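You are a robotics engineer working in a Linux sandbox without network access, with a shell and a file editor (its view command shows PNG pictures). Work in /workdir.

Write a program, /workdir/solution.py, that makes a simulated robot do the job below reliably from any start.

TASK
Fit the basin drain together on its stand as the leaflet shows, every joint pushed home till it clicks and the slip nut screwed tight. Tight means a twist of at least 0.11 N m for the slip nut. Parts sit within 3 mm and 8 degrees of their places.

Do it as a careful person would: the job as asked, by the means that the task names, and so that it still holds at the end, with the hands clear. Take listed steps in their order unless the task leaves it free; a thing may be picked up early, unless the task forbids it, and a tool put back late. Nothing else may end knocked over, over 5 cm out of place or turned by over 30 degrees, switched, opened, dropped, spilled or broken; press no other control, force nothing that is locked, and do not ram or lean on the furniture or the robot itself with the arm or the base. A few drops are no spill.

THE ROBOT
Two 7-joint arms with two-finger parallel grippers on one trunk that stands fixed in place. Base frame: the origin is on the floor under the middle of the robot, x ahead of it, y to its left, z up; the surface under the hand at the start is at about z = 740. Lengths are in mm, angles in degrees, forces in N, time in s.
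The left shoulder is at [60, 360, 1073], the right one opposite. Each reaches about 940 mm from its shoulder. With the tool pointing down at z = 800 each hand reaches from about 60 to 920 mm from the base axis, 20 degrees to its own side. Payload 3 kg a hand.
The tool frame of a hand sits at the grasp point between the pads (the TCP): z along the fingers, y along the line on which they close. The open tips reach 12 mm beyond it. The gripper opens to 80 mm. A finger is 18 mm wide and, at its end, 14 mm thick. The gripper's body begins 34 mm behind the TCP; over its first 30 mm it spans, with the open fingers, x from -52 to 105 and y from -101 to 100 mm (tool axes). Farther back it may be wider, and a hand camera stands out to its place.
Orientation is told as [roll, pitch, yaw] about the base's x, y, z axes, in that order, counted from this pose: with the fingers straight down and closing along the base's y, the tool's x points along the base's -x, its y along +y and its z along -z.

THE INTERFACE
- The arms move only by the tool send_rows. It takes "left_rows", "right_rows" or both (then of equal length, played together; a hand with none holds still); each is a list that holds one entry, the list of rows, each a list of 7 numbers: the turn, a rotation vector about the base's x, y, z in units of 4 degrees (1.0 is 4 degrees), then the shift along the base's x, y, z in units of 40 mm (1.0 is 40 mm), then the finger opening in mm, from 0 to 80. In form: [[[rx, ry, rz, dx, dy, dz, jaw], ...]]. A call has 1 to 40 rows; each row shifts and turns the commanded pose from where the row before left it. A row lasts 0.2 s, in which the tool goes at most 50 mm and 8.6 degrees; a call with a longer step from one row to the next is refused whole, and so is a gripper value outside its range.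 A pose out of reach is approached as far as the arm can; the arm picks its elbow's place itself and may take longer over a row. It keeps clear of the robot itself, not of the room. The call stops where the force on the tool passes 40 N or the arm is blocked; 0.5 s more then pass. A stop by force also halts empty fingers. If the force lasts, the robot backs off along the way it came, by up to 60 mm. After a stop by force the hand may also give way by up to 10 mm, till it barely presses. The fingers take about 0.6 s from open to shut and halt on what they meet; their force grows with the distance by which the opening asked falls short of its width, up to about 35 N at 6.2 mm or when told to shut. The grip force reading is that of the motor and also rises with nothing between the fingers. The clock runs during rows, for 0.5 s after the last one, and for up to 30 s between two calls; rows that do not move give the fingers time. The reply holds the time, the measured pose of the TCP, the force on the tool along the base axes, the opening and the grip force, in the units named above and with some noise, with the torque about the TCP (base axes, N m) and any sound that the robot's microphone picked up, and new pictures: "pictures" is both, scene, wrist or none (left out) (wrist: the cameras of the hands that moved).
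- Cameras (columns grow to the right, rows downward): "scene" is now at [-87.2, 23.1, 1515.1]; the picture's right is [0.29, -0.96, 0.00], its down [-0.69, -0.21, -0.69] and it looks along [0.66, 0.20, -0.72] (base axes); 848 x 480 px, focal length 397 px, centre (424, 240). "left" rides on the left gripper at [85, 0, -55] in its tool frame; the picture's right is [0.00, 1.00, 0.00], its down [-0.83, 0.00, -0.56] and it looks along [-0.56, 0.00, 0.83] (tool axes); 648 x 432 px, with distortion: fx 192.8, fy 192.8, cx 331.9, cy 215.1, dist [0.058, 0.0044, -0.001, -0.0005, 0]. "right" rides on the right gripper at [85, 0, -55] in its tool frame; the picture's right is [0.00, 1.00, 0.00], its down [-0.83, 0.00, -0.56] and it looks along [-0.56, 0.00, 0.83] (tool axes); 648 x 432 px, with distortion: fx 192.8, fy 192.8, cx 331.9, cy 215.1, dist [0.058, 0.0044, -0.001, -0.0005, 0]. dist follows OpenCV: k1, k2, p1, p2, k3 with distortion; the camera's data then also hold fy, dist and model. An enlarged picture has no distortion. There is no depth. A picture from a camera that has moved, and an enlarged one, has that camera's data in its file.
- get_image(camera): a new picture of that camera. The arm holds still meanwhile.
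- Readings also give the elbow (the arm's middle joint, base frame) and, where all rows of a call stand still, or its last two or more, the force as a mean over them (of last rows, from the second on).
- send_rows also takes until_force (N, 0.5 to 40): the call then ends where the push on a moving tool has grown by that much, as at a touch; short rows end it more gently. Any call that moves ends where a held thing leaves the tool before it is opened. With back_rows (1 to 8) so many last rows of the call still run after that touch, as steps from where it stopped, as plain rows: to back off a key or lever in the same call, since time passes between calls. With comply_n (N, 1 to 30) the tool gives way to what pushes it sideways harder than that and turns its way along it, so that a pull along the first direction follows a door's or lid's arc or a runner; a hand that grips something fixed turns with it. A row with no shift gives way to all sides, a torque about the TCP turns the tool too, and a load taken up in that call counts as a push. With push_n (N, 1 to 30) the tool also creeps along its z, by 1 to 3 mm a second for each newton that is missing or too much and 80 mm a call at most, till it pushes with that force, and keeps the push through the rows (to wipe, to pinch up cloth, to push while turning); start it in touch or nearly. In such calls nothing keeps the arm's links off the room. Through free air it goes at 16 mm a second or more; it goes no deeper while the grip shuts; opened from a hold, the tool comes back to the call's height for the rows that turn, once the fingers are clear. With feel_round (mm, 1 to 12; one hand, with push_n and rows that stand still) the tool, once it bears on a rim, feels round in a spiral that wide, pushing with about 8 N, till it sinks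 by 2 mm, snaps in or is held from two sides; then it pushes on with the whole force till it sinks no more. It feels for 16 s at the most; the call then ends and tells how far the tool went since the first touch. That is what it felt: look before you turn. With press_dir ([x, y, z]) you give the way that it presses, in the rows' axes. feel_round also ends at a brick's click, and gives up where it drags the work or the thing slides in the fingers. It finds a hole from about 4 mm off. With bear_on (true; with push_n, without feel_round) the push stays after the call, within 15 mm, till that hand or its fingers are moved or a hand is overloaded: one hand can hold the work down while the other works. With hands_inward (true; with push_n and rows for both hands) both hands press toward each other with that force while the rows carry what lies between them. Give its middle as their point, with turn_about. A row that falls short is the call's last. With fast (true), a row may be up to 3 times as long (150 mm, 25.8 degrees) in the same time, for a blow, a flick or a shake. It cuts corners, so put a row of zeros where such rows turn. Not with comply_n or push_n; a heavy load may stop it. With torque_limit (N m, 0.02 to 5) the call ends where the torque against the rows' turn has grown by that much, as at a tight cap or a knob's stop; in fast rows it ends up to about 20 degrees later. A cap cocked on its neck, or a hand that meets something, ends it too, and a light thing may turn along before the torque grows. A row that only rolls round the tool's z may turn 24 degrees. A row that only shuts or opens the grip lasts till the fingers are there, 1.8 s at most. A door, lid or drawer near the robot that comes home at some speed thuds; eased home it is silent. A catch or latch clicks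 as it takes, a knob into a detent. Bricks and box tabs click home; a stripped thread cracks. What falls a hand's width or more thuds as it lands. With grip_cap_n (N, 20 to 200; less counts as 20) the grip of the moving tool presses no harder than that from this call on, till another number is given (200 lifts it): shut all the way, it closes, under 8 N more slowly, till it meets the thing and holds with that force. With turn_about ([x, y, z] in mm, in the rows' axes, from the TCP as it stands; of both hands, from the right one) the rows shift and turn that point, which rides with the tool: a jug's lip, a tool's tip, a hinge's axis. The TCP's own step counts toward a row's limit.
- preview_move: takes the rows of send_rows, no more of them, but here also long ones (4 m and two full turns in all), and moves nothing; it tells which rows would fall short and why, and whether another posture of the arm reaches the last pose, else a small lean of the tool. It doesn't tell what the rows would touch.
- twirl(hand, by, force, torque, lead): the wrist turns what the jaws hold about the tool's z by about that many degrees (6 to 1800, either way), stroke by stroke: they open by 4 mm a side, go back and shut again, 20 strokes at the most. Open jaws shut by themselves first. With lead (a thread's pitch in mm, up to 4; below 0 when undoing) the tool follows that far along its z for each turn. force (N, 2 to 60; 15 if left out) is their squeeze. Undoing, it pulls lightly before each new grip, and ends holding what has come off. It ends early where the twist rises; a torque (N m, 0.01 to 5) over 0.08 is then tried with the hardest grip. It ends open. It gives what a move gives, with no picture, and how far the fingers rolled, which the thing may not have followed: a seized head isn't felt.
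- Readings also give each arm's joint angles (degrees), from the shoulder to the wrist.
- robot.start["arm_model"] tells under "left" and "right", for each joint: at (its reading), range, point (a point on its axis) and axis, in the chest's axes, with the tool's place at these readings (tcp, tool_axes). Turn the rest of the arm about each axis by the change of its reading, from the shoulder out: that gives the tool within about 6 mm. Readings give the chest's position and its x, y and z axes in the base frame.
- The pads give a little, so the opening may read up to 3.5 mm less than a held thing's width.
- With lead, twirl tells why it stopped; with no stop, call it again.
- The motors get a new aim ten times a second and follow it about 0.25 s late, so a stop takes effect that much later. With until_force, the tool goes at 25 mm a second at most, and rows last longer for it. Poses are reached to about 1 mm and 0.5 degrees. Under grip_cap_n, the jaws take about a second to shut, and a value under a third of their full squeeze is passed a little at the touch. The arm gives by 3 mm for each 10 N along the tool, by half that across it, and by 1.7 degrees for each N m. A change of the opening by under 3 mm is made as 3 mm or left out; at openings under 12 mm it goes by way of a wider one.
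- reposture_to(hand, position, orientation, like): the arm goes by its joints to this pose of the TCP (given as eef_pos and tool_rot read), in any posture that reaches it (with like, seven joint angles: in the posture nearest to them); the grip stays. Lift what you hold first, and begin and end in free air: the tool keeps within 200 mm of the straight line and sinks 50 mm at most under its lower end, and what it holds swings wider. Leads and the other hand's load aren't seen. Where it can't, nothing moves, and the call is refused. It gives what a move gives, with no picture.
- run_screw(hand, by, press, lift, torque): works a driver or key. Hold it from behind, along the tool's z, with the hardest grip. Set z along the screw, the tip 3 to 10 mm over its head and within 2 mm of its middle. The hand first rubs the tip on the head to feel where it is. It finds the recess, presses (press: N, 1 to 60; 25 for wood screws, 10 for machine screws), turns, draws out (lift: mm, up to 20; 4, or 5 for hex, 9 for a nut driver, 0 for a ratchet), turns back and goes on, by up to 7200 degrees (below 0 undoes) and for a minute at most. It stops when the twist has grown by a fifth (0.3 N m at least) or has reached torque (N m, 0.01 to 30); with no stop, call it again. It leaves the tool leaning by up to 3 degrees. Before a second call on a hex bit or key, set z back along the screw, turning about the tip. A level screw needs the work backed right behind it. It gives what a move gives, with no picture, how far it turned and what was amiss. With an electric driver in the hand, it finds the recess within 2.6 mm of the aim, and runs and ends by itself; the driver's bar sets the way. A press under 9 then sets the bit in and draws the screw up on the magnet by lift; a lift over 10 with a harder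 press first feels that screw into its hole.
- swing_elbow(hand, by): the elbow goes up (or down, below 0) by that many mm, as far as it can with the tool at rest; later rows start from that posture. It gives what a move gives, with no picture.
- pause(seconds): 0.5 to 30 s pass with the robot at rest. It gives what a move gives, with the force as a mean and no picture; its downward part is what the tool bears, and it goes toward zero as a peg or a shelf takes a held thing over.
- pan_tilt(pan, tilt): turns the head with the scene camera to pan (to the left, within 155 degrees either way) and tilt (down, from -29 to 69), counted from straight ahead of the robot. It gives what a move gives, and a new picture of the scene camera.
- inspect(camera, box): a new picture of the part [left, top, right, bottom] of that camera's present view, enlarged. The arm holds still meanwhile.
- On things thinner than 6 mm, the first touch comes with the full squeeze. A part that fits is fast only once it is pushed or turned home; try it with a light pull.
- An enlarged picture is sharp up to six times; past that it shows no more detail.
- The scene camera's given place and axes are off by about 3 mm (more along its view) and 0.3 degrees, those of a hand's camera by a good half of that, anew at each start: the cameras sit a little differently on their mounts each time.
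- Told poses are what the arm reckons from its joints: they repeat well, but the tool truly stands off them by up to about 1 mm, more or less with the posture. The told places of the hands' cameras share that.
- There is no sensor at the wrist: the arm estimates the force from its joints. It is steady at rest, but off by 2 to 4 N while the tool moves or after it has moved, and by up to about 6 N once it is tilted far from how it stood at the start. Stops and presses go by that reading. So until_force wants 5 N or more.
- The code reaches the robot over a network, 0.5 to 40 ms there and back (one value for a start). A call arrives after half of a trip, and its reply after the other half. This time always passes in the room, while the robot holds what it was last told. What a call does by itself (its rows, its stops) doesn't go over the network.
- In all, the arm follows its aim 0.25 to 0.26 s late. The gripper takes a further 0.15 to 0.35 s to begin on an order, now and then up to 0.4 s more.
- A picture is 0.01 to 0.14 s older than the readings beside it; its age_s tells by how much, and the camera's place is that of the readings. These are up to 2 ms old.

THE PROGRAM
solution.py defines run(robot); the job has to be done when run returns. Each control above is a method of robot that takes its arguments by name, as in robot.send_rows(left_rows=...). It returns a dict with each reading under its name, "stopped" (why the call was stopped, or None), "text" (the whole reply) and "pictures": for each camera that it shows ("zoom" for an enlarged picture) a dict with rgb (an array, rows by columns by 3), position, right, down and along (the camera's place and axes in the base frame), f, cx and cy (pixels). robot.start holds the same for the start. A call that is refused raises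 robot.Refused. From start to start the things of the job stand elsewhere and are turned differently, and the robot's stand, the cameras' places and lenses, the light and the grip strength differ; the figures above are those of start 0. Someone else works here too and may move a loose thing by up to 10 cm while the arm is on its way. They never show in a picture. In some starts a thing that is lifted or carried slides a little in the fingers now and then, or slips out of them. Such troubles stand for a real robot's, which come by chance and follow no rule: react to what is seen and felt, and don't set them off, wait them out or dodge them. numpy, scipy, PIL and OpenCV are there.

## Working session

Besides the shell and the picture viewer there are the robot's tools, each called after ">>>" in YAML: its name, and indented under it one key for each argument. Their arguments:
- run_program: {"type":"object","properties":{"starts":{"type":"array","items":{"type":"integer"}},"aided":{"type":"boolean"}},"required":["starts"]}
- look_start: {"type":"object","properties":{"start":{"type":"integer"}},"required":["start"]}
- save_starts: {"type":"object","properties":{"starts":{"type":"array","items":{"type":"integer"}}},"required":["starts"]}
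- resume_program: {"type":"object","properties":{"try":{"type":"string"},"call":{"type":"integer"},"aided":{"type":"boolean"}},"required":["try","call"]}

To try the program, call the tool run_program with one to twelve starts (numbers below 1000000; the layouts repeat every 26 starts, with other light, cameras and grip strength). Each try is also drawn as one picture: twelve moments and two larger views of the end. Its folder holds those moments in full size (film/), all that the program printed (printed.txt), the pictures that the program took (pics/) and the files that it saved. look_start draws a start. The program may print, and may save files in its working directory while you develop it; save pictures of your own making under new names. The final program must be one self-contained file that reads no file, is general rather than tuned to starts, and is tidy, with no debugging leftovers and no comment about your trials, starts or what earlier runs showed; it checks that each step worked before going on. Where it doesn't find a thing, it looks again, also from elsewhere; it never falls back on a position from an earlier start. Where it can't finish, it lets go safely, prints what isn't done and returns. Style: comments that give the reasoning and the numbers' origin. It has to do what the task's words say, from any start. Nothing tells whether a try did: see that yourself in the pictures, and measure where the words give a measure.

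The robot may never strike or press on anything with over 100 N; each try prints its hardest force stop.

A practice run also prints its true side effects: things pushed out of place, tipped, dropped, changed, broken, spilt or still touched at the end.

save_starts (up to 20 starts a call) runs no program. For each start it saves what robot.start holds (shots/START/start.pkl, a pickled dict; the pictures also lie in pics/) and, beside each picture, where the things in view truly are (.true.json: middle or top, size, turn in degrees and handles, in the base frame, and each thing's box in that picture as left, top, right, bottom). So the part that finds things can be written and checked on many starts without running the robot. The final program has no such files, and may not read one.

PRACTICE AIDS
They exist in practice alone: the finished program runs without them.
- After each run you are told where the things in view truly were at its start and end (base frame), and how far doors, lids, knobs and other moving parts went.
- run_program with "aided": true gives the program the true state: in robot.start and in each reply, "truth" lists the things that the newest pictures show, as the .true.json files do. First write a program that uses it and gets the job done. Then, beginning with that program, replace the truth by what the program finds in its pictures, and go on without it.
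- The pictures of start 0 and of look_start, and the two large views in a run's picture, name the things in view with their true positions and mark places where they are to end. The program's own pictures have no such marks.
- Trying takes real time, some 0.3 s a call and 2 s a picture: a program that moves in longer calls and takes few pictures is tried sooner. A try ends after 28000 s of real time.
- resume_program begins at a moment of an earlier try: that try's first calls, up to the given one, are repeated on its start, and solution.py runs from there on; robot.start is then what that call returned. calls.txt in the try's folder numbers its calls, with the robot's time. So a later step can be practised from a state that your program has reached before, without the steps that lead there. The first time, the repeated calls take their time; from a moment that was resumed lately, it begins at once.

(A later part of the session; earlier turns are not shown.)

```bash
cd /workdir; ls -la dev; wc -l dev/*.py; ls runs | tail -5
```

```text
total 12684
drwxr-xr-x 2 agent agent    4096 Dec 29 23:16 .
drwxr-xr-x 8 agent agent    4096 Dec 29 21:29 ..
-rw-r--r-- 1 agent agent   15227 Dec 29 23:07 a_geom.py
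-rw-r--r-- 1 agent agent    6868 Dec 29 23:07 b_arm.py
-rw-r--r-- 1 agent agent    4132 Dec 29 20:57 basic.py
-rwxr-xr-x 1 agent agent     136 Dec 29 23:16 both.sh
-rw-r--r-- 1 agent agent   10683 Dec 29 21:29 c_vision.py
-rw-r--r-- 1 agent agent    1139 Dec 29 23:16 d1.py
-rw-r--r-- 1 agent agent   14205 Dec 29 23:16 d_plan.py
-rw-r--r-- 1 agent agent   30365 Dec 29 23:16 e_job.py
-rw-r--r-- 1 agent agent    6163 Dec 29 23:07 f_dev.py
-rw-r--r-- 1 agent agent    1769 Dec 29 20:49 g1.py
-rw-r--r-- 1 agent agent    2737 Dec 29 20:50 g2.py
-rw-r--r-- 1 agent agent     712 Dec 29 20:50 g3.py
-rw-r--r-- 1 agent agent     958 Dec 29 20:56 g4.py
-rw-r--r-- 1 agent agent    1515 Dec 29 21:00 g5.py
-rw-r--r-- 1 agent agent     637 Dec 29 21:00 g6.py
-rw-r--r-- 1 agent agent    4991 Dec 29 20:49 geo0.py
-rwxr-xr-x 1 agent agent     114 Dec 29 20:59 last.sh
-rwxr-xr-x 1 agent agent     237 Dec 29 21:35 lg.sh
-rw-r--r-- 1 agent agent     945 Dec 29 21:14 lib.py
-rw-r--r-- 1 agent agent 2956367 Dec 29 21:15 m.png
-rw-r--r-- 1 agent agent 3322225 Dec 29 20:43 m0.png
-rw-r--r-- 1 agent agent 3031863 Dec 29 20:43 m1.png
-rw-r--r-- 1 agent agent  992558 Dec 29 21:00 m2.png
-rwxr-xr-x 1 agent agent      94 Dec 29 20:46 mk.sh
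-rwxr-xr-x 1 agent agent     347 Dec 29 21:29 mkd.sh
-rw-r--r-- 1 agent agent     525 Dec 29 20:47 mont.py
-rw-r--r-- 1 agent agent  867673 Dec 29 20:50 o1.png
-rw-r--r-- 1 agent agent  833977 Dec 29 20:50 o2.png
-rw-r--r-- 1 agent agent  387017 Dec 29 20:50 o3.png
-rw-r--r-- 1 agent agent  328369 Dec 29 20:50 o4.png
-rw-r--r-- 1 agent agent    2635 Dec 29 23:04 p1.py
-rw-r--r-- 1 agent agent     541 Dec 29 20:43 summ.py
-rw-r--r-- 1 agent agent     940 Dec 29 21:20 t2.py
-rw-r--r-- 1 agent agent     754 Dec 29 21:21 t3.py
-rw-r--r-- 1 agent agent     797 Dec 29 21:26 t4.py
-rw-r--r-- 1 agent agent     895 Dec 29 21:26 t5.py
-rw-r--r-- 1 agent agent    1498 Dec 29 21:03 t_arm.py
-rw-r--r-- 1 agent agent    2984 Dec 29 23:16 t_kin.py
-rw-r--r-- 1 agent agent    1781 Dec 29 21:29 t_plan.py
-rw-r--r-- 1 agent agent     969 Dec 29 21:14 t_survey.py
-rw-r--r-- 1 agent agent     833 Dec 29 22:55 x.py
-rw-r--r-- 1 agent agent    1345 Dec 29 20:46 x1.py
-rw-r--r-- 1 agent agent    1593 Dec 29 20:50 x2.py
-rw-r--r-- 1 agent agent     801 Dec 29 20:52 x3.py
-rw-r--r-- 1 agent agent    1430 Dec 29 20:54 x4.py
-rw-r--r-- 1 agent agent    1358 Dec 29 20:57 x5.py
-rw-r--r-- 1 agent agent    1162 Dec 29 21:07 x6.py
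-rw-r--r-- 1 agent agent     376 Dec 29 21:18 x7.py
   333 dev/a_geom.py
   118 dev/b_arm.py
    72 dev/basic.py
   201 dev/c_vision.py
    17 dev/d1.py
   275 dev/d_plan.py
   596 dev/e_job.py
    94 dev/f_dev.py
    28 dev/g1.py
    31 dev/g2.py
    12 dev/g3.py
    13 dev/g4.py
    24 dev/g5.py
    12 dev/g6.py
    91 dev/geo0.py
    11 dev/lib.py
    12 dev/mont.py
    41 dev/p1.py
    11 dev/summ.py
    12 dev/t2.py
    13 dev/t3.py
     9 dev/t4.py
    12 dev/t5.py
    20 dev/t_arm.py
    52 dev/t_kin.py
    28 dev/t_plan.py
    14 dev/t_survey.py
    15 dev/x.py
    30 dev/x1.py
    26 dev/x2.py
    12 dev/x3.py
    30 dev/x4.py
    21 dev/x5.py
    21 dev/x6.py
    10 dev/x7.py
  2317 total
017_start18
018_start18
019_start18
020_start18
021_start18
```

```bash
cd /workdir/dev; cat a_geom.py b_arm.py
```

```text
"""Fit the basin drain together on its stand, in the order of the leaflet.

Lengths are in mm, angles in degrees, forces in N.  A pose is a 4 x 4 matrix in the base frame.
"""
import functools

import cv2
import numpy as np
from scipy.spatial.distance import cdist
from scipy.spatial.transform import Rotation

EX, EY, EZ = np.eye(3)
BENCH_Z = 740.0
TOOL_DOWN = np.diag([-1.0, 1.0, -1.0])  # the tool's axes at roll = pitch = yaw = 0


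# ------------------------------------------------------------------------------------------ poses

def pose(R=np.eye(3), p=(0.0, 0.0, 0.0)):
    T = np.eye(4)
    T[:3, :3], T[:3, 3] = R, p
    return T


def shift(p):
    return pose(p=p)


def turn(axis, angle, about=np.zeros(3)):
    R = Rotation.from_rotvec(np.asarray(axis) * angle, degrees=True).as_matrix()
    return pose(R, about - R @ about)


def moved(T, d):
    """T (one pose or many) shifted by d in the base frame."""
    T = T.copy()
    T[..., :3, 3] += d
    return T


def place(T, P):
    """The points P, given in the frame T (one pose or many), in the base frame."""
    return P @ np.swapaxes(T[..., :3, :3], -1, -2) + T[..., None, :3, 3]


def unit(v):
    return v / (np.linalg.norm(v, axis=-1, keepdims=True) + 1e-12)


def square_to(a):
    """Two unit vectors square to a and to each other."""
    u = unit(np.cross(a, EX if abs(a[0]) < 0.9 else EY))
    return u, np.cross(a, u)


def between(a, b):
    return float(np.degrees(np.arctan2(np.linalg.norm(np.cross(a, b)), a @ b)))


def gap(A, B):
    """The shift and the rotation vector that take the pose A to B."""
    return B[:3, 3] - A[:3, 3], Rotation.from_matrix(B[:3, :3] @ A[:3, :3].T).as_rotvec(degrees=True)


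def heading(v):
    return float(np.degrees(np.arctan2(v[1], v[0])))


inv = np.linalg.inv
norm = np.linalg.norm


# ----------------------------------------------------------------------------------------- shapes

class Shape:
    """A union of cylinders and boxes, with the edges that a camera can see on it."""

    def __init__(self):
        self.rods = np.zeros((0, 8))   # middle, axis, half length, radius
        self.boxes = []                # pose, half sizes
        self.edges = np.zeros((0, 6))  # a point on a sharp edge, the edge's direction
        self.limbs = np.zeros((0, 7))  # a point on the axis of a round stretch, that axis, radius

    def ring(self, middle, axis, radius):
        t = np.linspace(0, 2 * np.pi, int(max(10, 1.5 * radius)), endpoint=False)
        u, v = square_to(axis)
        out = np.outer(np.cos(t), u) + np.outer(np.sin(t), v)
        self.edges = np.vstack([self.edges, np.hstack([middle + radius * out, np.cross(axis, out)])])
        return self

    def lines(self, *corners, shut=True):
        corners = np.array(corners, float)
        for a, b in zip(corners, np.roll(corners, -1, 0) if shut else corners[1:]):
            n = int(norm(b - a) / 6)
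            points = a + np.outer((np.arange(n) + 0.5) / n, b - a)
            self.edges = np.vstack([self.edges, np.hstack([points, np.tile(unit(b - a), (n, 1))])])
        return self

    def tube(self, axis, start, end, radius, at=(0.0, 0.0, 0.0), rims=True, bore=None):
        """A cylinder along axis through the point at; bore is the radius of its open ends."""
        at = np.array(at, float)
        self.rods = np.vstack([self.rods, [*(at + axis * (start + end) / 2), *axis, (end - start) / 2, radius]])
        n = max(1, int((end - start) / 4))
        for s in start + (end - start) * (np.arange(n) + 0.5) / n:
            self.limbs = np.vstack([self.limbs, [*(at + axis * s), *axis, radius]])
        for s in (start, end):
            for r in (rims and radius, bore):
                if r:
                    self.ring(at + axis * s, axis, r)
        return self

    def bend(self, middle, u, v, sweep, angle, radius):
        """A pipe on an arc of radius sweep that starts at middle + sweep * u and turns toward v."""
        def station(t):
            return middle + sweep * (np.cos(t) * u + np.sin(t) * v), np.cos(t) * v - np.sin(t) * u

        for t in np.radians(np.arange(7.5, angle, 15.0)):  # thinner, so as not to hide the true outline
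            p, a = station(t)
            self.rods = np.vstack([self.rods, [*p, *a, 0.14 * sweep, radius - 0.5]])
        for t in np.radians(np.arange(3.0, angle, 6.0)):
            p, a = station(t)
            self.limbs = np.vstack([self.limbs, [*p, *a, radius]])
        return self

    def box(self, low, high):
        low, high = np.array(low, float), np.array(high, float)
        self.boxes = self.boxes + [(shift((low + high) / 2), (high - low) / 2)]
        return self

    def at(self, T):
        """This shape, put at the pose T."""
        s = Shape()
        for name in ('rods', 'edges', 'limbs'):
            a = getattr(self, name)
            setattr(s, name, np.hstack([place(T, a[:, :3]), a[:, 3:6] @ T[:3, :3].T, a[:, 6:]]))
        s.boxes = [(T @ B, half) for B, half in self.boxes]
        return s

    def __add__(self, other):
        s = Shape()
        for name in ('rods', 'edges', 'limbs'):
            setattr(s, name, np.vstack([getattr(self, name), getattr(other, name)]))
        s.boxes = self.boxes + other.boxes
        return s

    def hulls(self, n=16):
        """For each cylinder and box, points whose convex hull it is."""
        t = np.linspace(0, 2 * np.pi, n, endpoint=False)
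        out = []
        for rod in self.rods:
            u, v = square_to(rod[3:6])
            circle = rod[:3] + rod[7] * (np.outer(np.cos(t), u) + np.outer(np.sin(t), v))
            out.append(np.vstack([circle - rod[3:6] * rod[6], circle + rod[3:6] * rod[6]]))
        signs = np.array([[i, j, k] for i in (-1, 1) for j in (-1, 1) for k in (-1, 1)])
        return out + [place(B, signs * half) for B, half in self.boxes]

    def skin(self):
        """Points spread over the surface: the hulls, and a circle half way along each long cylinder."""
        hulls = self.hulls(10)
        return np.vstack(hulls + [(hull[:10] + hull[10:]) / 2 for hull, rod in zip(hulls, self.rods) if rod[6] > 20])

    def distance(self, P):
        """How far the points P (n x 3) lie outside the shape; below 0 inside."""
        d = np.full(len(P), 1e3)
        if len(self.rods):
            c, a = self.rods[:, :3], self.rods[:, 3:6]
            z = P @ a.T - (c * a).sum(1)
            out = np.sqrt(np.maximum((P * P).sum(1)[:, None] - 2 * P @ c.T + (c * c).sum(1) - z * z, 0)) - self.rods[:, 7]
            z = np.abs(z) - self.rods[:, 6]
            d = (np.hypot(np.maximum(out, 0), np.maximum(z, 0)) + np.minimum(np.maximum(out, z), 0)).min(1)
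        for B, half in self.boxes:
            q = np.abs((P - B[:3, 3]) @ B[:3, :3]) - half
            d = np.minimum(d, norm(np.maximum(q, 0), axis=1) + np.minimum(q.max(1), 0))
        return d

    def hides(self, P, eye):
        """Which of the points P the shape hides from the eye (0.2 mm is pared off, so not its own edges)."""
        ray = eye - P
        hidden = np.zeros(len(P), bool)
        if len(self.rods):
            a, half, r = self.rods[:, 3:6], self.rods[:, 6] - 0.2, self.rods[:, 7] - 0.2
            w = P[:, None] - self.rods[:, :3]
            z, dz = (w * a).sum(2), ray @ a.T + 1e-9
            A = (ray * ray).sum(1)[:, None] - dz * dz + 1e-9
            B = (w * ray[:, None]).sum(2) - z * dz
            disc = B * B - A * ((w * w).sum(2) - z * z - r * r)
            root = np.sqrt(np.maximum(disc, 0))
            t0, t1 = (-half - z) / dz, (half - z) / dz
            enter = np.maximum(np.maximum((-B - root) / A, np.minimum(t0, t1)), 0)
            leave = np.minimum(np.minimum((-B + root) / A, np.maximum(t0, t1)), 1)
            hidden = ((disc > 0) & (enter < leave)).any(1)
        for B, half in self.boxes:
            q, d = (P - B[:3, 3]) @ B[:3, :3], ray @ B[:3, :3] + 1e-9
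            t0, t1 = (0.2 - half - q) / d, (half - 0.2 - q) / d
            hidden |= np.maximum(np.minimum(t0, t1).max(1), 0) < np.minimum(np.maximum(t0, t1).min(1), 1)
        return hidden

    def outline(self, eye):
        """The edge points seen from the eye, and at each the direction across its edge and the line of sight."""
        c, a, r = self.limbs[:, :3], self.limbs[:, 3:6], self.limbs[:, 6:]
        w = eye - c
        w = w - a * (w * a).sum(1, keepdims=True)
        k = np.minimum(r / (norm(w, axis=1, keepdims=True) + 1e-9), 1)
        toward, side = k * unit(w), np.sqrt(1 - k * k) * np.cross(a, unit(w))
        sharp = self.edges[:, :3]
        P = np.vstack([sharp, c + r * (toward + side), c + r * (toward - side)])
        across = np.vstack([unit(np.cross(self.edges[:, 3:], sharp - eye)), toward + side, toward - side])
        seen = ~self.hides(P, eye)
        return P[seen], across[seen]


# ------------------------------------------------------------------------------------------ parts
# All sizes were measured in enlarged pictures of the hands' cameras.

HUB, SOCKET = 28.3, 18.0  # a fitting's outer radius, and how deep a pipe sits in it


class Part:
    """shape, face (what of it bears its colour) and rests (its ways to lie or stand) are in the part's own frame.

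    holds: where the pads can take it, as (point, axis, width).  A round part looks the same when
    spun about its z, a reversible one also when turned end for end.
    """

    def __init__(self, shape, colour, holds, rests, is_round=True, reversible=False, face=None):
        self.shape, self.colour, self.holds, self.face = shape, colour, holds, face or shape
        self.is_round, self.reversible = is_round, reversible
        self.skin = self.face.skin()
        self.middle = (self.skin.min(0) + self.skin.max(0)) / 2
        self.size = float(norm(shape.skin() - self.middle, axis=1).max())
        self.rests = []
        for rest in rests:  # on the bench, with its middle over the origin
            low = min(place(rest, h)[:, 2].min() for h in shape.hulls(48))
            x, y, _ = rest[:3, :3] @ self.middle
            self.rests.append(shift([-x, -y, BENCH_Z - low]) @ rest)

    def nearest(self, T, near):
        """Of the poses in which the part looks as at T, the one that is turned least from near."""
        if not self.is_round:
            return T
        was, now = near[:3, 2], T[:3, 2] * (-1 if self.reversible and T[:3, 2] @ near[:3, 2] < 0 else 1)
        axis = unit(np.cross(was, now) + 1e-9 * near[:3, 0])
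        return pose(turn(axis, between(was, now))[:3, :3] @ near[:3, :3], T[:3, 3])

    def lies(self, step):
        """Its rests, each turned about the vertical in steps of that many degrees as far as that makes a difference."""
        out = []
        for rest in self.rests:
            span = step if self.is_round and abs(rest[2, 2]) > 0.9 else 180 if self.reversible else 360
            out.append(np.array([turn(EZ, a) @ rest for a in np.linspace(0, span, round(span / step), endpoint=False)]))
        return out


UPRIGHT, UPSIDE_DOWN, ON_SIDE, ON_OTHER_SIDE = np.eye(4), turn(EX, 180), turn(EX, 90), turn(EX, -90)
ANY_WAY = [UPRIGHT, UPSIDE_DOWN, ON_SIDE]


def make_pipe(length, colour):
    h = length / 2
    shape = Shape().tube(EZ, -h, h, 24.0, bore=20.0).ring(-8 * EZ, EZ, 24.05).ring(8 * EZ, EZ, 24.05)
    spots = sorted({side * (h - back) for side in (-1, 1) for back in (13, 22, 34) if back < h})
    return Part(shape, colour, [(z * EZ, EZ, 48.0) for z in spots], [UPRIGHT, ON_SIDE], reversible=True)


def make_tee():
    """z runs up the stack and x along the branch, which sweeps down into it, as the leaflet's arrow does."""
    shape = Shape().tube(EZ, -33, 33, 25.5, rims=False).bend(np.array([40.0, 0, -32]), EZ, -EX, 39.2, 90, 24.1)
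    shape.tube(EZ, -55, -33, HUB).tube(EZ, 33, 55, HUB).tube(EX, 40, 62, HUB, at=7.2 * EZ)
    shape.ring(-55 * EZ, EZ, 24.6).ring(55 * EZ, EZ, 24.6).ring(np.array([62, 0, 7.2]), EX, 24.6)
    holds = [(z * EZ, EZ, 2 * HUB) for z in (46, 53, -46)] + [(np.array([52, 0, 7.2]), EX, 2 * HUB), (7 * EZ, EZ, 51.0)]
    return Part(shape, 'black', holds, [UPRIGHT, ON_SIDE, ON_OTHER_SIDE, UPSIDE_DOWN, turn(EY, 90)], is_round=False)


def make_trap():
    """The origin is the middle of the outlet's mouth, x leads into it, z is up when it is fitted."""
    down, up = 49.3 * EX, 117.0 * EX
    shape = Shape().tube(EX, 0, 21.7, HUB).ring(np.zeros(3), EX, 24.6)
    shape.bend(np.array([20.6, 0, -28.7]), EZ, EX, 28.7, 90, 24.2).tube(EZ, -70.2, -28.7, 24.2, at=down, rims=False)
    shape.tube(EZ, -69.5, -55.5, 27.9, at=down).bend(np.array([83.15, 0, -70.2]), -EX, -EZ, 33.85, 180, 24.2)
    shape.tube(EZ, -70.2, -43.8, 24.2, at=up, rims=False).tube(EZ, -43.8, -22.1, HUB, at=up).ring(up - 22.1 * EZ, EZ, 24.6)
    return Part(shape, 'black', [(9 * EX, EX, 2 * HUB)], [ON_OTHER_SIDE, ON_SIDE], is_round=False)


FLANGE = Shape().tube(EZ, 20.5, 26, 51.8).tube(EZ, 26, 47, 28.5).ring(47 * EZ, EZ, 24.3)


def make_stand(fitted=Shape()):
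    """The origin lies on the bench under the flange, x runs along the board."""
    board = Shape().box([-70, -65, 0], [275, 65, 20]).lines([-70, -65, 20], [275, -65, 20], [275, 65, 20], [-70, 65, 20])
    for x, y in ((30, 30), (30, -30), (-30, 30), (-30, -30)):  # the washers
        board.ring(np.array([x, y, 27.0]), EZ, 5.3)
    return Part(FLANGE + board + fitted, 'black', [], [UPRIGHT], face=FLANGE)


def make_leaflet():
    """A 420 x 297 sheet that leans back on an easel; the origin is the middle of its foot.

    It is found by its lower part, as its top is out of the pictures.
    """
    lean = turn(EY, 27)
    sheet = Shape().box([0, -210, 0], [1, 210, 120]).lines([0, -210, 120], [0, -210, 0], [0, 210, 0], [0, 210, 120], shut=False)
    easel = Shape().box([1, -210, 0], [30, 210, 297]).at(lean).box([60, -210, 0], [193, 210, 110])
    return Part(sheet.at(lean) + easel, 'grey', [], [UPRIGHT], is_round=False, face=sheet.at(lean))


def make_adapter():
    """From the bottom up: the spigot, the collar that the fingers take, and the thread."""
    shape = Shape().tube(EZ, 0, 1.2, 22.5, rims=False).tube(EZ, 1.2, 19.7, 24.1).tube(EZ, 19.7, 32, 27.3)
    shape.tube(EZ, 32, 45, 21.4, rims=False).ring(46 * EZ, EZ, 19.8).ring(46 * EZ, EZ, 17.8).ring(0 * EZ, EZ, 17.8)
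    return Part(shape, 'black', [(z * EZ, EZ, 54.6) for z in (29, 34)], ANY_WAY)


def make_cap():
    """It has a seam below its chamfered top."""
    shape = Shape().tube(EZ, 0, 19.5, 27.6).ring(0 * EZ, EZ, 24.3).ring(16.3 * EZ, EZ, 27.6).ring(20.2 * EZ, EZ, 26.8)
    return Part(shape, 'orange', [(z * EZ, EZ, 55.2) for z in (5, 15)], ANY_WAY)


PARTS = {
    'stand': make_stand(),
    'leaflet': make_leaflet(),
    'medium pipe': make_pipe(76, 'yellow'),
    'tee': make_tee(),
    'long pipe': make_pipe(100, 'blue'),
    'trap': make_trap(),
    'adapter': make_adapter(),
    'tailpiece': Part(Shape().tube(EZ, -55, 55, 16.0, bore=13.7), 'chrome',
                      [(z * EZ, EZ, 32.0) for z in (-40, -25, 25, 40)], [UPRIGHT, ON_SIDE], reversible=True),
    'slip nut': Part(Shape().tube(EZ, 0, 15.8, 26.7).ring(15.8 * EZ, EZ, 16.7).ring(0 * EZ, EZ, 21.7), 'white',
                     [(z * EZ, EZ, 54.0) for z in (3, 15)], ANY_WAY),
    'short pipe': make_pipe(58, 'green'),
    'cap': make_cap(),
}


# ------------------------------------------------------------------------------------------- arms

def hand_balls(opening):
    """The hand as balls (x, y, z, radius) in the tool frame.

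    The sizes come from pictures of one hand taken by the other.  The radii include the room wanted:
    about 1.5 mm at the fingers and 4 mm elsewhere.
    """
    w = opening / 2
    pads = [(x, s * (w + y), z, r) for s in (-1, 1)
            for x, y, z, r in [(x, 7.5, z, 8.0) for x in (-3, 3) for z in (0, 7)] + [(-7, 7.5, 11, 3.5), (7, 7.5, 11, 3.5)]]
    links = [(x, s * (w + y), z, 9.0) for s in (-1, 1) for x in (-3, 3) for y, z in ((14, -11), (20, -20), (20, -30))]
    palm = [(x, y, -40, 10.0) for x in (-12, 0, 12) for y in np.linspace(-96, 96, 17)]
    body = [(0, y, z, 25.0) for y in np.linspace(-84, 84, 7) for z in (-62, -92)]
    camera = [(92, 0, -66, 26.0), (68, 0, -78, 13.0), (46, 0, -86, 13.0)]
    back = [(-41, y, z, 15.0) for y in (-5, 5) for z in (-54, -71)]
    wrist = [(0, 0, z, 52.0) for z in range(-140, -280, -32)] + [(0, y, -132, 32.0) for y in (-64, 64)]
    return np.array(pads + links + palm + body + camera + back + wrist, float)


def hand_shape(opening):
    """What of the hand stands in its camera's way, in the tool frame."""
    w = opening / 2
    shape = Shape().box([-19, -103, -60], [19, 103, -32.5])
    for s in (-1, 1):
        shape.box([-10.5, min(s * w, s * (w + 16.5)), -6.5], [10.5, max(s * w, s * (w + 16.5)), 14.5])
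        shape.box([-12, min(s * (w + 7), s * (w + 28)), -34], [12, max(s * (w + 7), s * (w + 28)), -5])
    return shape


class Arm:
    """The kinematics of one arm, from robot.start['arm_model'].  Everything works on many postures at once."""

    def __init__(self, model, chest):
        self.zero = np.radians(model['at'])
        self.limits = np.array(model['range'], float)
        self.limits += [5, -5]
        self.limits[3, 0] = 36  # the elbow is stretched at 27 degrees, and the arm feels little there
        self.axes = unit(np.array(model['axis'], float)) @ chest[:3, :3].T
        self.points = place(chest, np.array(model['point'], float))
        self.tool = chest @ pose(Rotation.from_matrix(np.array(model['tool_axes']).T).as_matrix(), model['tcp'])
        self.skew = np.array([np.cross(a, -np.eye(3)) for a in self.axes])

    def chain(self, Q):
        """The tool's poses, and each joint's axis and a point on it."""
        n = len(Q)
        R, t = np.tile(np.eye(3), (n, 1, 1)), np.zeros((n, 3))
        axes, points = np.empty((n, 7, 3)), np.empty((n, 7, 3))
        for i, a in enumerate((np.radians(Q) - self.zero).T[:, :, None, None]):
            axes[:, i], points[:, i] = R @ self.axes[i], R @ self.points[i] + t
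            R = R @ (np.eye(3) + np.sin(a) * self.skew[i] + (1 - np.cos(a)) * (self.skew[i] @ self.skew[i]))
            t = points[:, i] - R @ self.points[i]
        T = np.tile(np.eye(4), (n, 1, 1))
        T[:, :3, :3], T[:, :3, 3] = R, t
        return T @ self.tool, axes, points

    def strain(self, Q):
        """How awkward postures are (near a joint's end, elbow swung out or stretched), and the slope of that."""
        low = np.maximum(self.limits[:, 0] + 25 - Q, 0) / 25
        high = np.maximum(Q - self.limits[:, 1] + 25, 0) / 25
        weight = np.array([0, 0, 1 / 60, 0, 1 / 200, 0, 0]) ** 2
        return (low ** 2 + high ** 2 + weight * Q ** 2).sum(1), 2 * (high - low) / 25 + 2 * weight * Q

    def solve(self, goals, near=None):
        """Elbow-up postures for the tool poses goals, and which of them truly get there.

        With near, the postures that follow on from those; else the least strained ones.
        """
        if near is None:
            Q = np.tile([0.0, 20, 0, 110, 0, 60, 0], (len(goals), 1))
            wrist = goals[:, :3, 3] - 200 * goals[:, :3, 2] - self.points[0]
            facing = heading(self.chain(Q[:1])[0][0, :3, 3] - self.points[0])
            Q[:, 0] = (np.degrees(np.arctan2(wrist[:, 1], wrist[:, 0])) - facing) * self.axes[0, 2]
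            T, axes, _ = self.chain(Q)
            M = np.swapaxes(T[:, :3, :3], 1, 2) @ goals[:, :3, :3]
            roll = np.degrees(np.arctan2(M[:, 1, 0] - M[:, 0, 1], M[:, 0, 0] + M[:, 1, 1]))
            Q[:, 6] = roll * np.sign((axes[:, 6] * T[:, :3, 2]).sum(1))
        else:
            Q = np.broadcast_to(near, (len(goals), 7)).astype(float)
        rounds = 36 if near is None else 14
        for i in range(rounds + 1):
            T, axes, points = self.chain(Q)
            miss = np.hstack([(goals[:, :3, 3] - T[:, :3, 3]) / 250,
                              Rotation.from_matrix(goals[:, :3, :3] @ np.swapaxes(T[:, :3, :3], 1, 2)).as_rotvec()])
            if i == rounds:
                return Q, (norm(miss[:, :3], axis=1) < 1.0 / 250) & (norm(miss[:, 3:], axis=1) < 0.006)
            J = np.concatenate([np.cross(axes, T[:, None, :3, 3] - points) / 250, axes], 2)
            ease = np.zeros_like(Q)
            if near is None and 6 < i < rounds - 5:  # the spare freedom goes to easing the strain
                ease = np.radians(np.clip(-250 * self.strain(Q)[1], -8, 8))
            for _ in range(2):  # the second time without the joints that would run into their ends
                rest = miss - (J * ease[:, :, None]).sum(1)
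                step = np.degrees(ease + (J @ np.linalg.solve(np.swapaxes(J, 1, 2) @ J + 2e-3 * np.eye(6), rest[..., None]))[..., 0])
                free = ~((Q <= self.limits[:, 0]) & (step < 0) | (Q >= self.limits[:, 1]) & (step > 0))
                if free.all():
                    break
                J, ease = J * free[:, :, None], ease * free
            Q = Q + step / np.maximum(np.abs(step).max(1, keepdims=True) / 25, 1)
            if near is None and i <= 6:  # the last joint may go round either way
                middle = self.limits[6].mean()
                Q[:, 6] = (Q[:, 6] - middle + 180) % 360 - 180 + middle
                Q[:, :6] = np.clip(Q[:, :6], *self.limits[:6].T)
            else:
                Q = np.clip(Q, *self.limits.T)

    def balls(self, Q):
        """The tool's poses, and the upper arm, forearm and wrist as balls (with 10 mm of room)."""
        T, axes, p = self.chain(Q)
        shoulder, elbow, wrist = p[:, 1], p[:, 3], p[:, 5]
        forearm = wrist + axes[:, 4] * np.sign(((elbow - wrist) * axes[:, 4]).sum(1, keepdims=True)) * 384
        spots = [((shoulder + p[:, 2]) / 2, 80), (p[:, 2], 80), (elbow + 45 * axes[:, 3], 85), (elbow - 45 * axes[:, 3], 85)]
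        spots += [(forearm + (wrist - forearm) * s, 72) for s in (0.0, 0.2, 0.4)]
        spots += [(forearm + (wrist - forearm) * s + side * out * axes[:, 5], 62)
                  for s, out in ((0.6, 45), (0.8, 70), (1.0, 75)) for side in (-1, 1)]
        spots += [(wrist, 66)]
        return T, np.stack([np.hstack([c, np.full((len(Q), 1), r)]) for c, r in spots], 1)
```

```bash
cd /workdir/dev; cat d_plan.py
```

```text
# --------------------------------------------------------------------------------------- planning

class Joint:
    """Where a part belongs in the stand's frame, the way it goes there, and how far from first touch to home."""

    def __init__(self, seat, way, depth=SOCKET, clicks=True):
        self.seat, self.way, self.depth, self.clicks, self.level = seat, way, depth, clicks, way[2] == 0


# In the leaflet's order.  Each seat follows from the one before, the parts' lengths and the depth of a socket.
JOINTS = {
    'medium pipe': Joint(shift([0, 0, 67]), -EZ),
    'tee': Joint(shift([0, 0, 142]), -EZ),
    'long pipe': Joint(shift([94, 0, 149.2]) @ turn(EY, 90), -EX),
    'trap': Joint(shift([126, 0, 149.2]), -EX),
    'adapter': Joint(shift([243, 0, 109.1]), -EZ),
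    'tailpiece': Joint(shift([243, 0, 170]), -EZ, 40, clicks=False),
    'slip nut': Joint(shift([243, 0, 190]), -EZ, 35, clicks=False),
    'short pipe': Joint(shift([0, 0, 208]), -EZ),
    'cap': Joint(shift([0, 0, 221]), -EZ, 16),
}
NUT_LOOSE = shift([243, 0, 150])  # where the nut comes to rest on the thread
NUT_PITCH, NUT_TRAVEL = 2.2, 6.5  # it seats after three turns
NUT_AHEAD, NUT_OPEN = 7.0, 64.0   # the nut's axis lies that far beyond the TCP; the opening clears its ribs by 4.5 mm
STAND_OFF = 22.0  # between two parts while the hand looks at their joint
HOVER = 85.0      # the hand looks at a part from this far back: there its camera's axis meets the fingers'
LEAN = 100.0      # how far from straight down the fingers may point
SECOND_GRASP = 2.5  # what putting a part down in between costs; 1 is about a joint at the end of its range
BACK_OFF = 50.0   # then the fingers are clear of what they let go


def backed(T, by):
    return T @ shift(-by * EZ)


def open_for(width):
    return min(80.0, width + 20.0)


def balls_at(T, balls):
    return np.concatenate([place(T, balls[:, :3]), np.broadcast_to(balls[:, 3:], (len(T), len(balls), 1))], 2)


class Room:
    """What an arm must keep clear of: the bench, the wall on the left, shapes, and the other arm as balls."""

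    def __init__(self, wall, shapes, balls=np.zeros((0, 4))):
        self.wall, self.balls, self.shapes = wall, balls, []
        for shape in shapes:
            self.add(shape)

    def add(self, shape):
        skin = shape.skin()
        self.shapes.append((shape, skin.min(0), skin.max(0)))

    def clearance(self, balls):
        """For n sets of balls (n x m x 4), the room that each has; what is over 30 mm is not told apart."""
        P, r = balls[..., :3].reshape(-1, 3), balls[..., 3].ravel()
        room = np.minimum(np.minimum(self.wall - P[:, 1] - r, 30), 10 * (P[:, 2] - r - BENCH_Z))  # the bench's height is sure

        def near(low, high):
            return np.flatnonzero((np.abs(P - (low + high) / 2) - (high - low) / 2).max(1) < r + 30)

        for shape, low, high in self.shapes:
            i = near(low, high)
            room[i] = np.minimum(room[i], shape.distance(P[i]) - r[i])
        if len(self.balls):
            i = near((self.balls[:, :3] - self.balls[:, 3:]).min(0), (self.balls[:, :3] + self.balls[:, 3:]).max(0))
            room[i] = np.minimum(room[i], (cdist(P[i], self.balls[:, :3]) - self.balls[:, 3]).min(1) - r[i])
        return room.reshape(balls.shape[:2]).min(1)

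    def around(self, T, balls):
        """The room that the balls have when carried to each of the poses T; in batches, to spare the memory."""
        return np.concatenate([self.clearance(balls_at(some, balls)) for some in np.array_split(T, 1 + len(T) // 300)])


class Grasps:
    """All ways to hold a part, as the tool's poses in its frame, and the widths.

    Grasps of one kind differ only by a spin or a reversal that leaves the part looking the same.
    """

    def __init__(self, part):
        # The pads' middle is 4 mm beyond the TCP.  The trap has only one hold, and lies far out: it needs more choice.
        step, backs = (7.5, (4, 9)) if part is PARTS['trap'] else (15, (3,))
        steps = np.arange(0, 360, step)
        poses, widths = [], []
        for point, axis, width in part.holds:
            y = square_to(axis)[0]
            first = pose(np.column_stack([np.cross(y, axis), y, axis]), point)
            tools = np.array([first @ turn(EZ, a) for a in steps])[:, None] @ np.array([turn(EY, a) for a in steps])
            tools = np.array([backed(tools, back) for back in backs]).reshape(-1, 4, 4)
            for back, opening in ((0, width + 2), (0, open_for(width)), (20, open_for(width)), (40, open_for(width))):
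                balls = balls_at(backed(tools, back), hand_balls(opening)).reshape(-1, 4)
                tools = tools[(part.shape.distance(balls[:, :3]) - balls[:, 3]).reshape(len(tools), -1).min(1) > 0]
            poses.append(tools)
            widths += [width] * len(tools)
        self.poses, self.widths = np.concatenate(poses), np.array(widths)
        self.kinds = np.arange(len(self.poses))
        self.alike = np.eye(4)[None]
        if part.is_round:
            traits = self.poses[:, 2] * (np.sign(self.poses[:, 2, 3:]) if part.reversible else 1)
            self.kinds = np.unique(np.round(traits, 2) + 0.0, axis=0, return_inverse=True)[1].ravel()
            self.alike = np.array([turn(EZ, a) @ end for a in steps for end in [UPRIGHT, UPSIDE_DOWN][:1 + part.reversible]])

    def by_kind(self, costs):
        best = np.full(self.kinds.max() + 1, np.inf)
        np.minimum.at(best, self.kinds, costs)
        return best


@functools.cache
def grasps_of(name):
    return Grasps(PARTS[name])


def load_balls(part):
    return np.hstack([part.skin, np.zeros((len(part.skin), 1))])


def rate(arm, room, stations):
    """The cost of n ways of doing a thing (inf: can't be done), and the arm's posture at the first station of each.

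    stations: the tool's poses (n x 4 x 4) and its balls, for each place that the hand goes through
    in straight moves.
    """
    down = -stations[0][0][:, 2, 2]
    costs, postures = np.full(len(down), np.inf), np.zeros((len(down), 7))
    live = np.flatnonzero(down > np.cos(np.radians(LEAN)))
    gaps = np.full(len(down), 30.0)
    for tools, balls in stations[::-1]:
        if len(live):
            gaps[live] = np.minimum(gaps[live], room.around(tools[live], balls))
            live = live[gaps[live] > 0]
    strain, Q = np.zeros(len(down)), None
    for tools, _ in stations:
        if not len(live):
            return costs, postures
        first = Q is None
        Q, reached = arm.solve(tools[live], Q)
        if first:
            postures[live] = Q
        gaps[live] = np.minimum(gaps[live], room.clearance(arm.balls(Q)[1]))
        strain[live] = np.maximum(strain[live], arm.strain(Q)[0])
        good = reached & (gaps[live] > 0)
        live, Q = live[good], Q[good]
    costs[live] = strain[live] + 1.5 * np.exp(-gaps[live] / 5) + 0.6 * (1 - down[live])
    return costs, postures


def pick_stations(tools, width):
    """Looking, coming in, and lifted; putting a part down is the same backwards."""
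    wide = hand_balls(open_for(width))
    return [(backed(tools, HOVER), wide), (backed(tools, HOVER / 2), wide), (tools, wide), (moved(tools, 40 * EZ), hand_balls(width))]


def fit_stations(tools, width, way, depth):
    """Looking at the joint, half way, home, let go and backed off."""
    shut, loose = hand_balls(width + 2), hand_balls(width + 14)
    far = -(depth + STAND_OFF) * way
    return [(moved(tools, far), shut), (moved(tools, far / 2), shut), (tools, shut), (tools, loose),
            (backed(tools, BACK_OFF / 2), loose), (backed(tools, BACK_OFF), loose)]


def rate_grasps(arm, room, grasps, places, stations, tried=True):
    """rate() for the grasps of a part (columns) at each of some places (rows)."""
    costs, postures = np.full((len(places), len(grasps.poses)), np.inf), np.zeros((len(places), len(grasps.poses), 7))
    for width in np.unique(grasps.widths):
        these = (grasps.widths == width) & tried
        found = rate(arm, room, stations((places[:, None] @ grasps.poses[these]).reshape(-1, 4, 4), width))
        costs[:, these], postures[:, these] = found[0].reshape(len(places), -1), found[1].reshape(len(places), -1, 7)
    return costs, postures


def spare_places(room, part, front):
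    """For each of the part's rests, poses to put it down in: at the clearest spot of each strip of the bench."""
    spots = []
    for y in np.arange(-220, room.wall - 200, 150):
        grid = np.mgrid[front + part.size:800:15, y:y + 150:15, 0:1].reshape(3, -1).T
        free = np.min([shape.distance(grid + (BENCH_Z + 20) * EZ) for shape, _, _ in room.shapes], axis=0)
        spots.append(grid[(np.minimum(free, part.size + 45) - 0.12 * grid[:, 0]).argmax()])  # near is better than far
    for lies in part.lies(30):
        places = np.array([moved(lie, spot) for spot in spots for lie in lies])
        yield places[room.around(moved(places, 8 * EZ), load_balls(part)) > 15]


def plan_pick(arms, rooms, name, T, fit_costs, front):
    """Chooses how to take the part that lies at T: (hand, grasp, posture at the hover, poses to put it down in).

    fit_costs tells for each hand what it costs to fit the part in each kind of grasp.  Where no
    grasp serves both for taking and for fitting, the part is put down another way in between.
    """
    part, grasps = PARTS[name], grasps_of(name)
    picks = {hand: rate_grasps(arm, rooms[hand], grasps, T[None], pick_stations) for hand, arm in arms.items()}
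    takes = {hand: picks[hand][0][0] for hand in arms}
    plans = [(costs.min(), hand, costs.argmin(), None) for hand in arms for costs in [takes[hand] + fit_costs[hand][grasps.kinds]]]
    if min(plan[0] for plan in plans) > SECOND_GRASP:
        for rest, places in zip(part.rests, spare_places(rooms['left'], part, front)):
            flat = Room(np.inf, []).around(rest @ grasps.poses, hand_balls(open_for(grasps.widths.min()))) > 0
            flat &= -(rest @ grasps.poses)[:, 2, 2] > np.cos(np.radians(LEAN))

            def at_places(hand, kind_costs):
                """What each grasp costs at each place, for some of the cheaper kinds, plus their cost elsewhere."""
                kinds = np.unique(grasps.kinds[flat & np.isfinite(kind_costs[grasps.kinds])])
                kinds = kinds[np.argsort(kind_costs[kinds])][:60]
                kinds = kinds[::1 + len(kinds) // 30]
                tried = flat & np.isin(grasps.kinds, kinds)
                return rate_grasps(arms[hand], rooms[hand], grasps, places, pick_stations, tried)[0] + kind_costs[grasps.kinds]

            if not len(places):
                continue
            onward = np.min([at_places(hand, fit_costs[hand]).min(1) for hand in arms], axis=0)
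            rolls = part.is_round and abs(rest[2, 2]) < 0.9
            places, onward = places[np.isfinite(onward)], onward[np.isfinite(onward)] + SECOND_GRASP + rolls
            for hand in arms if len(places) else ():
                costs = at_places(hand, grasps.by_kind(takes[hand])) + onward[:, None]
                kind = grasps.kinds[costs.min(0).argmin()]
                order = np.argsort(costs[:, grasps.kinds == kind].min(1))[:6]
                plans.append((costs.min(), hand, np.where(grasps.kinds == kind, takes[hand], np.inf).argmin(), places[order]))
    cost, hand, index, places = min(plans, key=lambda plan: plan[0])
    return None if np.isinf(cost) else (hand, index, picks[hand][1][0, index], places, cost)


def plan_strokes(arms, rooms, centre):
    """Chooses how to turn the nut about the point centre: (hand, first pose of the tool, arc, posture at the hover).

    The tailpiece stands 65 mm proud of the nut, and the gripper's body begins 34 mm behind the
    pads.  So the hand can't come from above and roll: it comes from the side and swings round.
    """
    tools = np.array([shift(centre) @ turn(EZ, a) @ pose(TOOL_DOWN) @ turn(EY, lean) @ shift(-NUT_AHEAD * EZ)
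                      for lean in (-82, -74, -66, 66, 74, 82) for a in np.arange(0, 360, 7.5)])
    balls, plans = hand_balls(NUT_OPEN), []
    for hand, arm in arms.items():
        for arc in (90, 75, 60, 45, 30):
            swung = [turn(EZ, -a, centre) @ tools for a in range(0, arc + 1, 15)]
            path = [backed(tools, HOVER), backed(tools, HOVER / 2), *swung, *(moved(T, -NUT_TRAVEL * EZ) for T in swung[::-1])]
            costs, postures = rate(arm, rooms[hand], [(T, balls) for T in path])
            plans.append((costs.min() + 120 / arc, hand, tools[costs.argmin()], arc, postures[costs.argmin()]))
    cost, *plan = min(plans, key=lambda plan: plan[0])
    return None if np.isinf(cost) else plan


def find_route(arm, room, start, goal, balls):
    """Postures that lead from start to goal by straight moves of the joints, or None.  balls: the hand and its load."""
    def sweep(Q):
        tools, links = arm.balls(Q)
        return tools[:, :3, 3], np.minimum(room.clearance(links), room.around(tools, balls))

    ends, spare = sweep(np.array([start, goal]))

    def is_free(a, b):
        spots, gaps = sweep(np.linspace(a, b, 3 + int(np.abs(b - a).max() / 1.5)))
        # 18 mm of room, but near either end only what is there.
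        return (gaps >= np.minimum((spare - 2 + 0.15 * cdist(spots, ends)).min(1), 18)).all()

    def raised(q, by):
        T = arm.chain(q[None])[0]
        return arm.solve(moved(T, by * EZ - 0.3 * by * unit((T[0, :3, 3] - arm.points[0]) * [1, 1, 0])), q)[0][0]

    heights = (0, 50, 110, 200)
    firsts, lasts = ([raised(q, h) if h else q for h in heights] for q in (start, goal))
    firsts = [(h, q) for h, q in zip(heights, firsts) if is_free(start, q)]
    lasts = [(h, q) for h, q in zip(heights, lasts) if is_free(q, goal)]
    pairs = sorted(((h + k, a, b) for h, a in firsts for k, b in lasts), key=lambda pair: pair[0])
    for _, a, b in pairs:
        if is_free(a, b):
            return [a, b, goal]
    scatter = np.random.default_rng(0)
    for _, a, b in pairs[::-1] * 8:
        between_them = np.clip(raised((a + b) / 2, 120) + scatter.normal(0, 20, 7), *arm.limits.T)
        if is_free(a, between_them) and is_free(between_them, b):
            return [a, between_them, b, goal]
    return None
```

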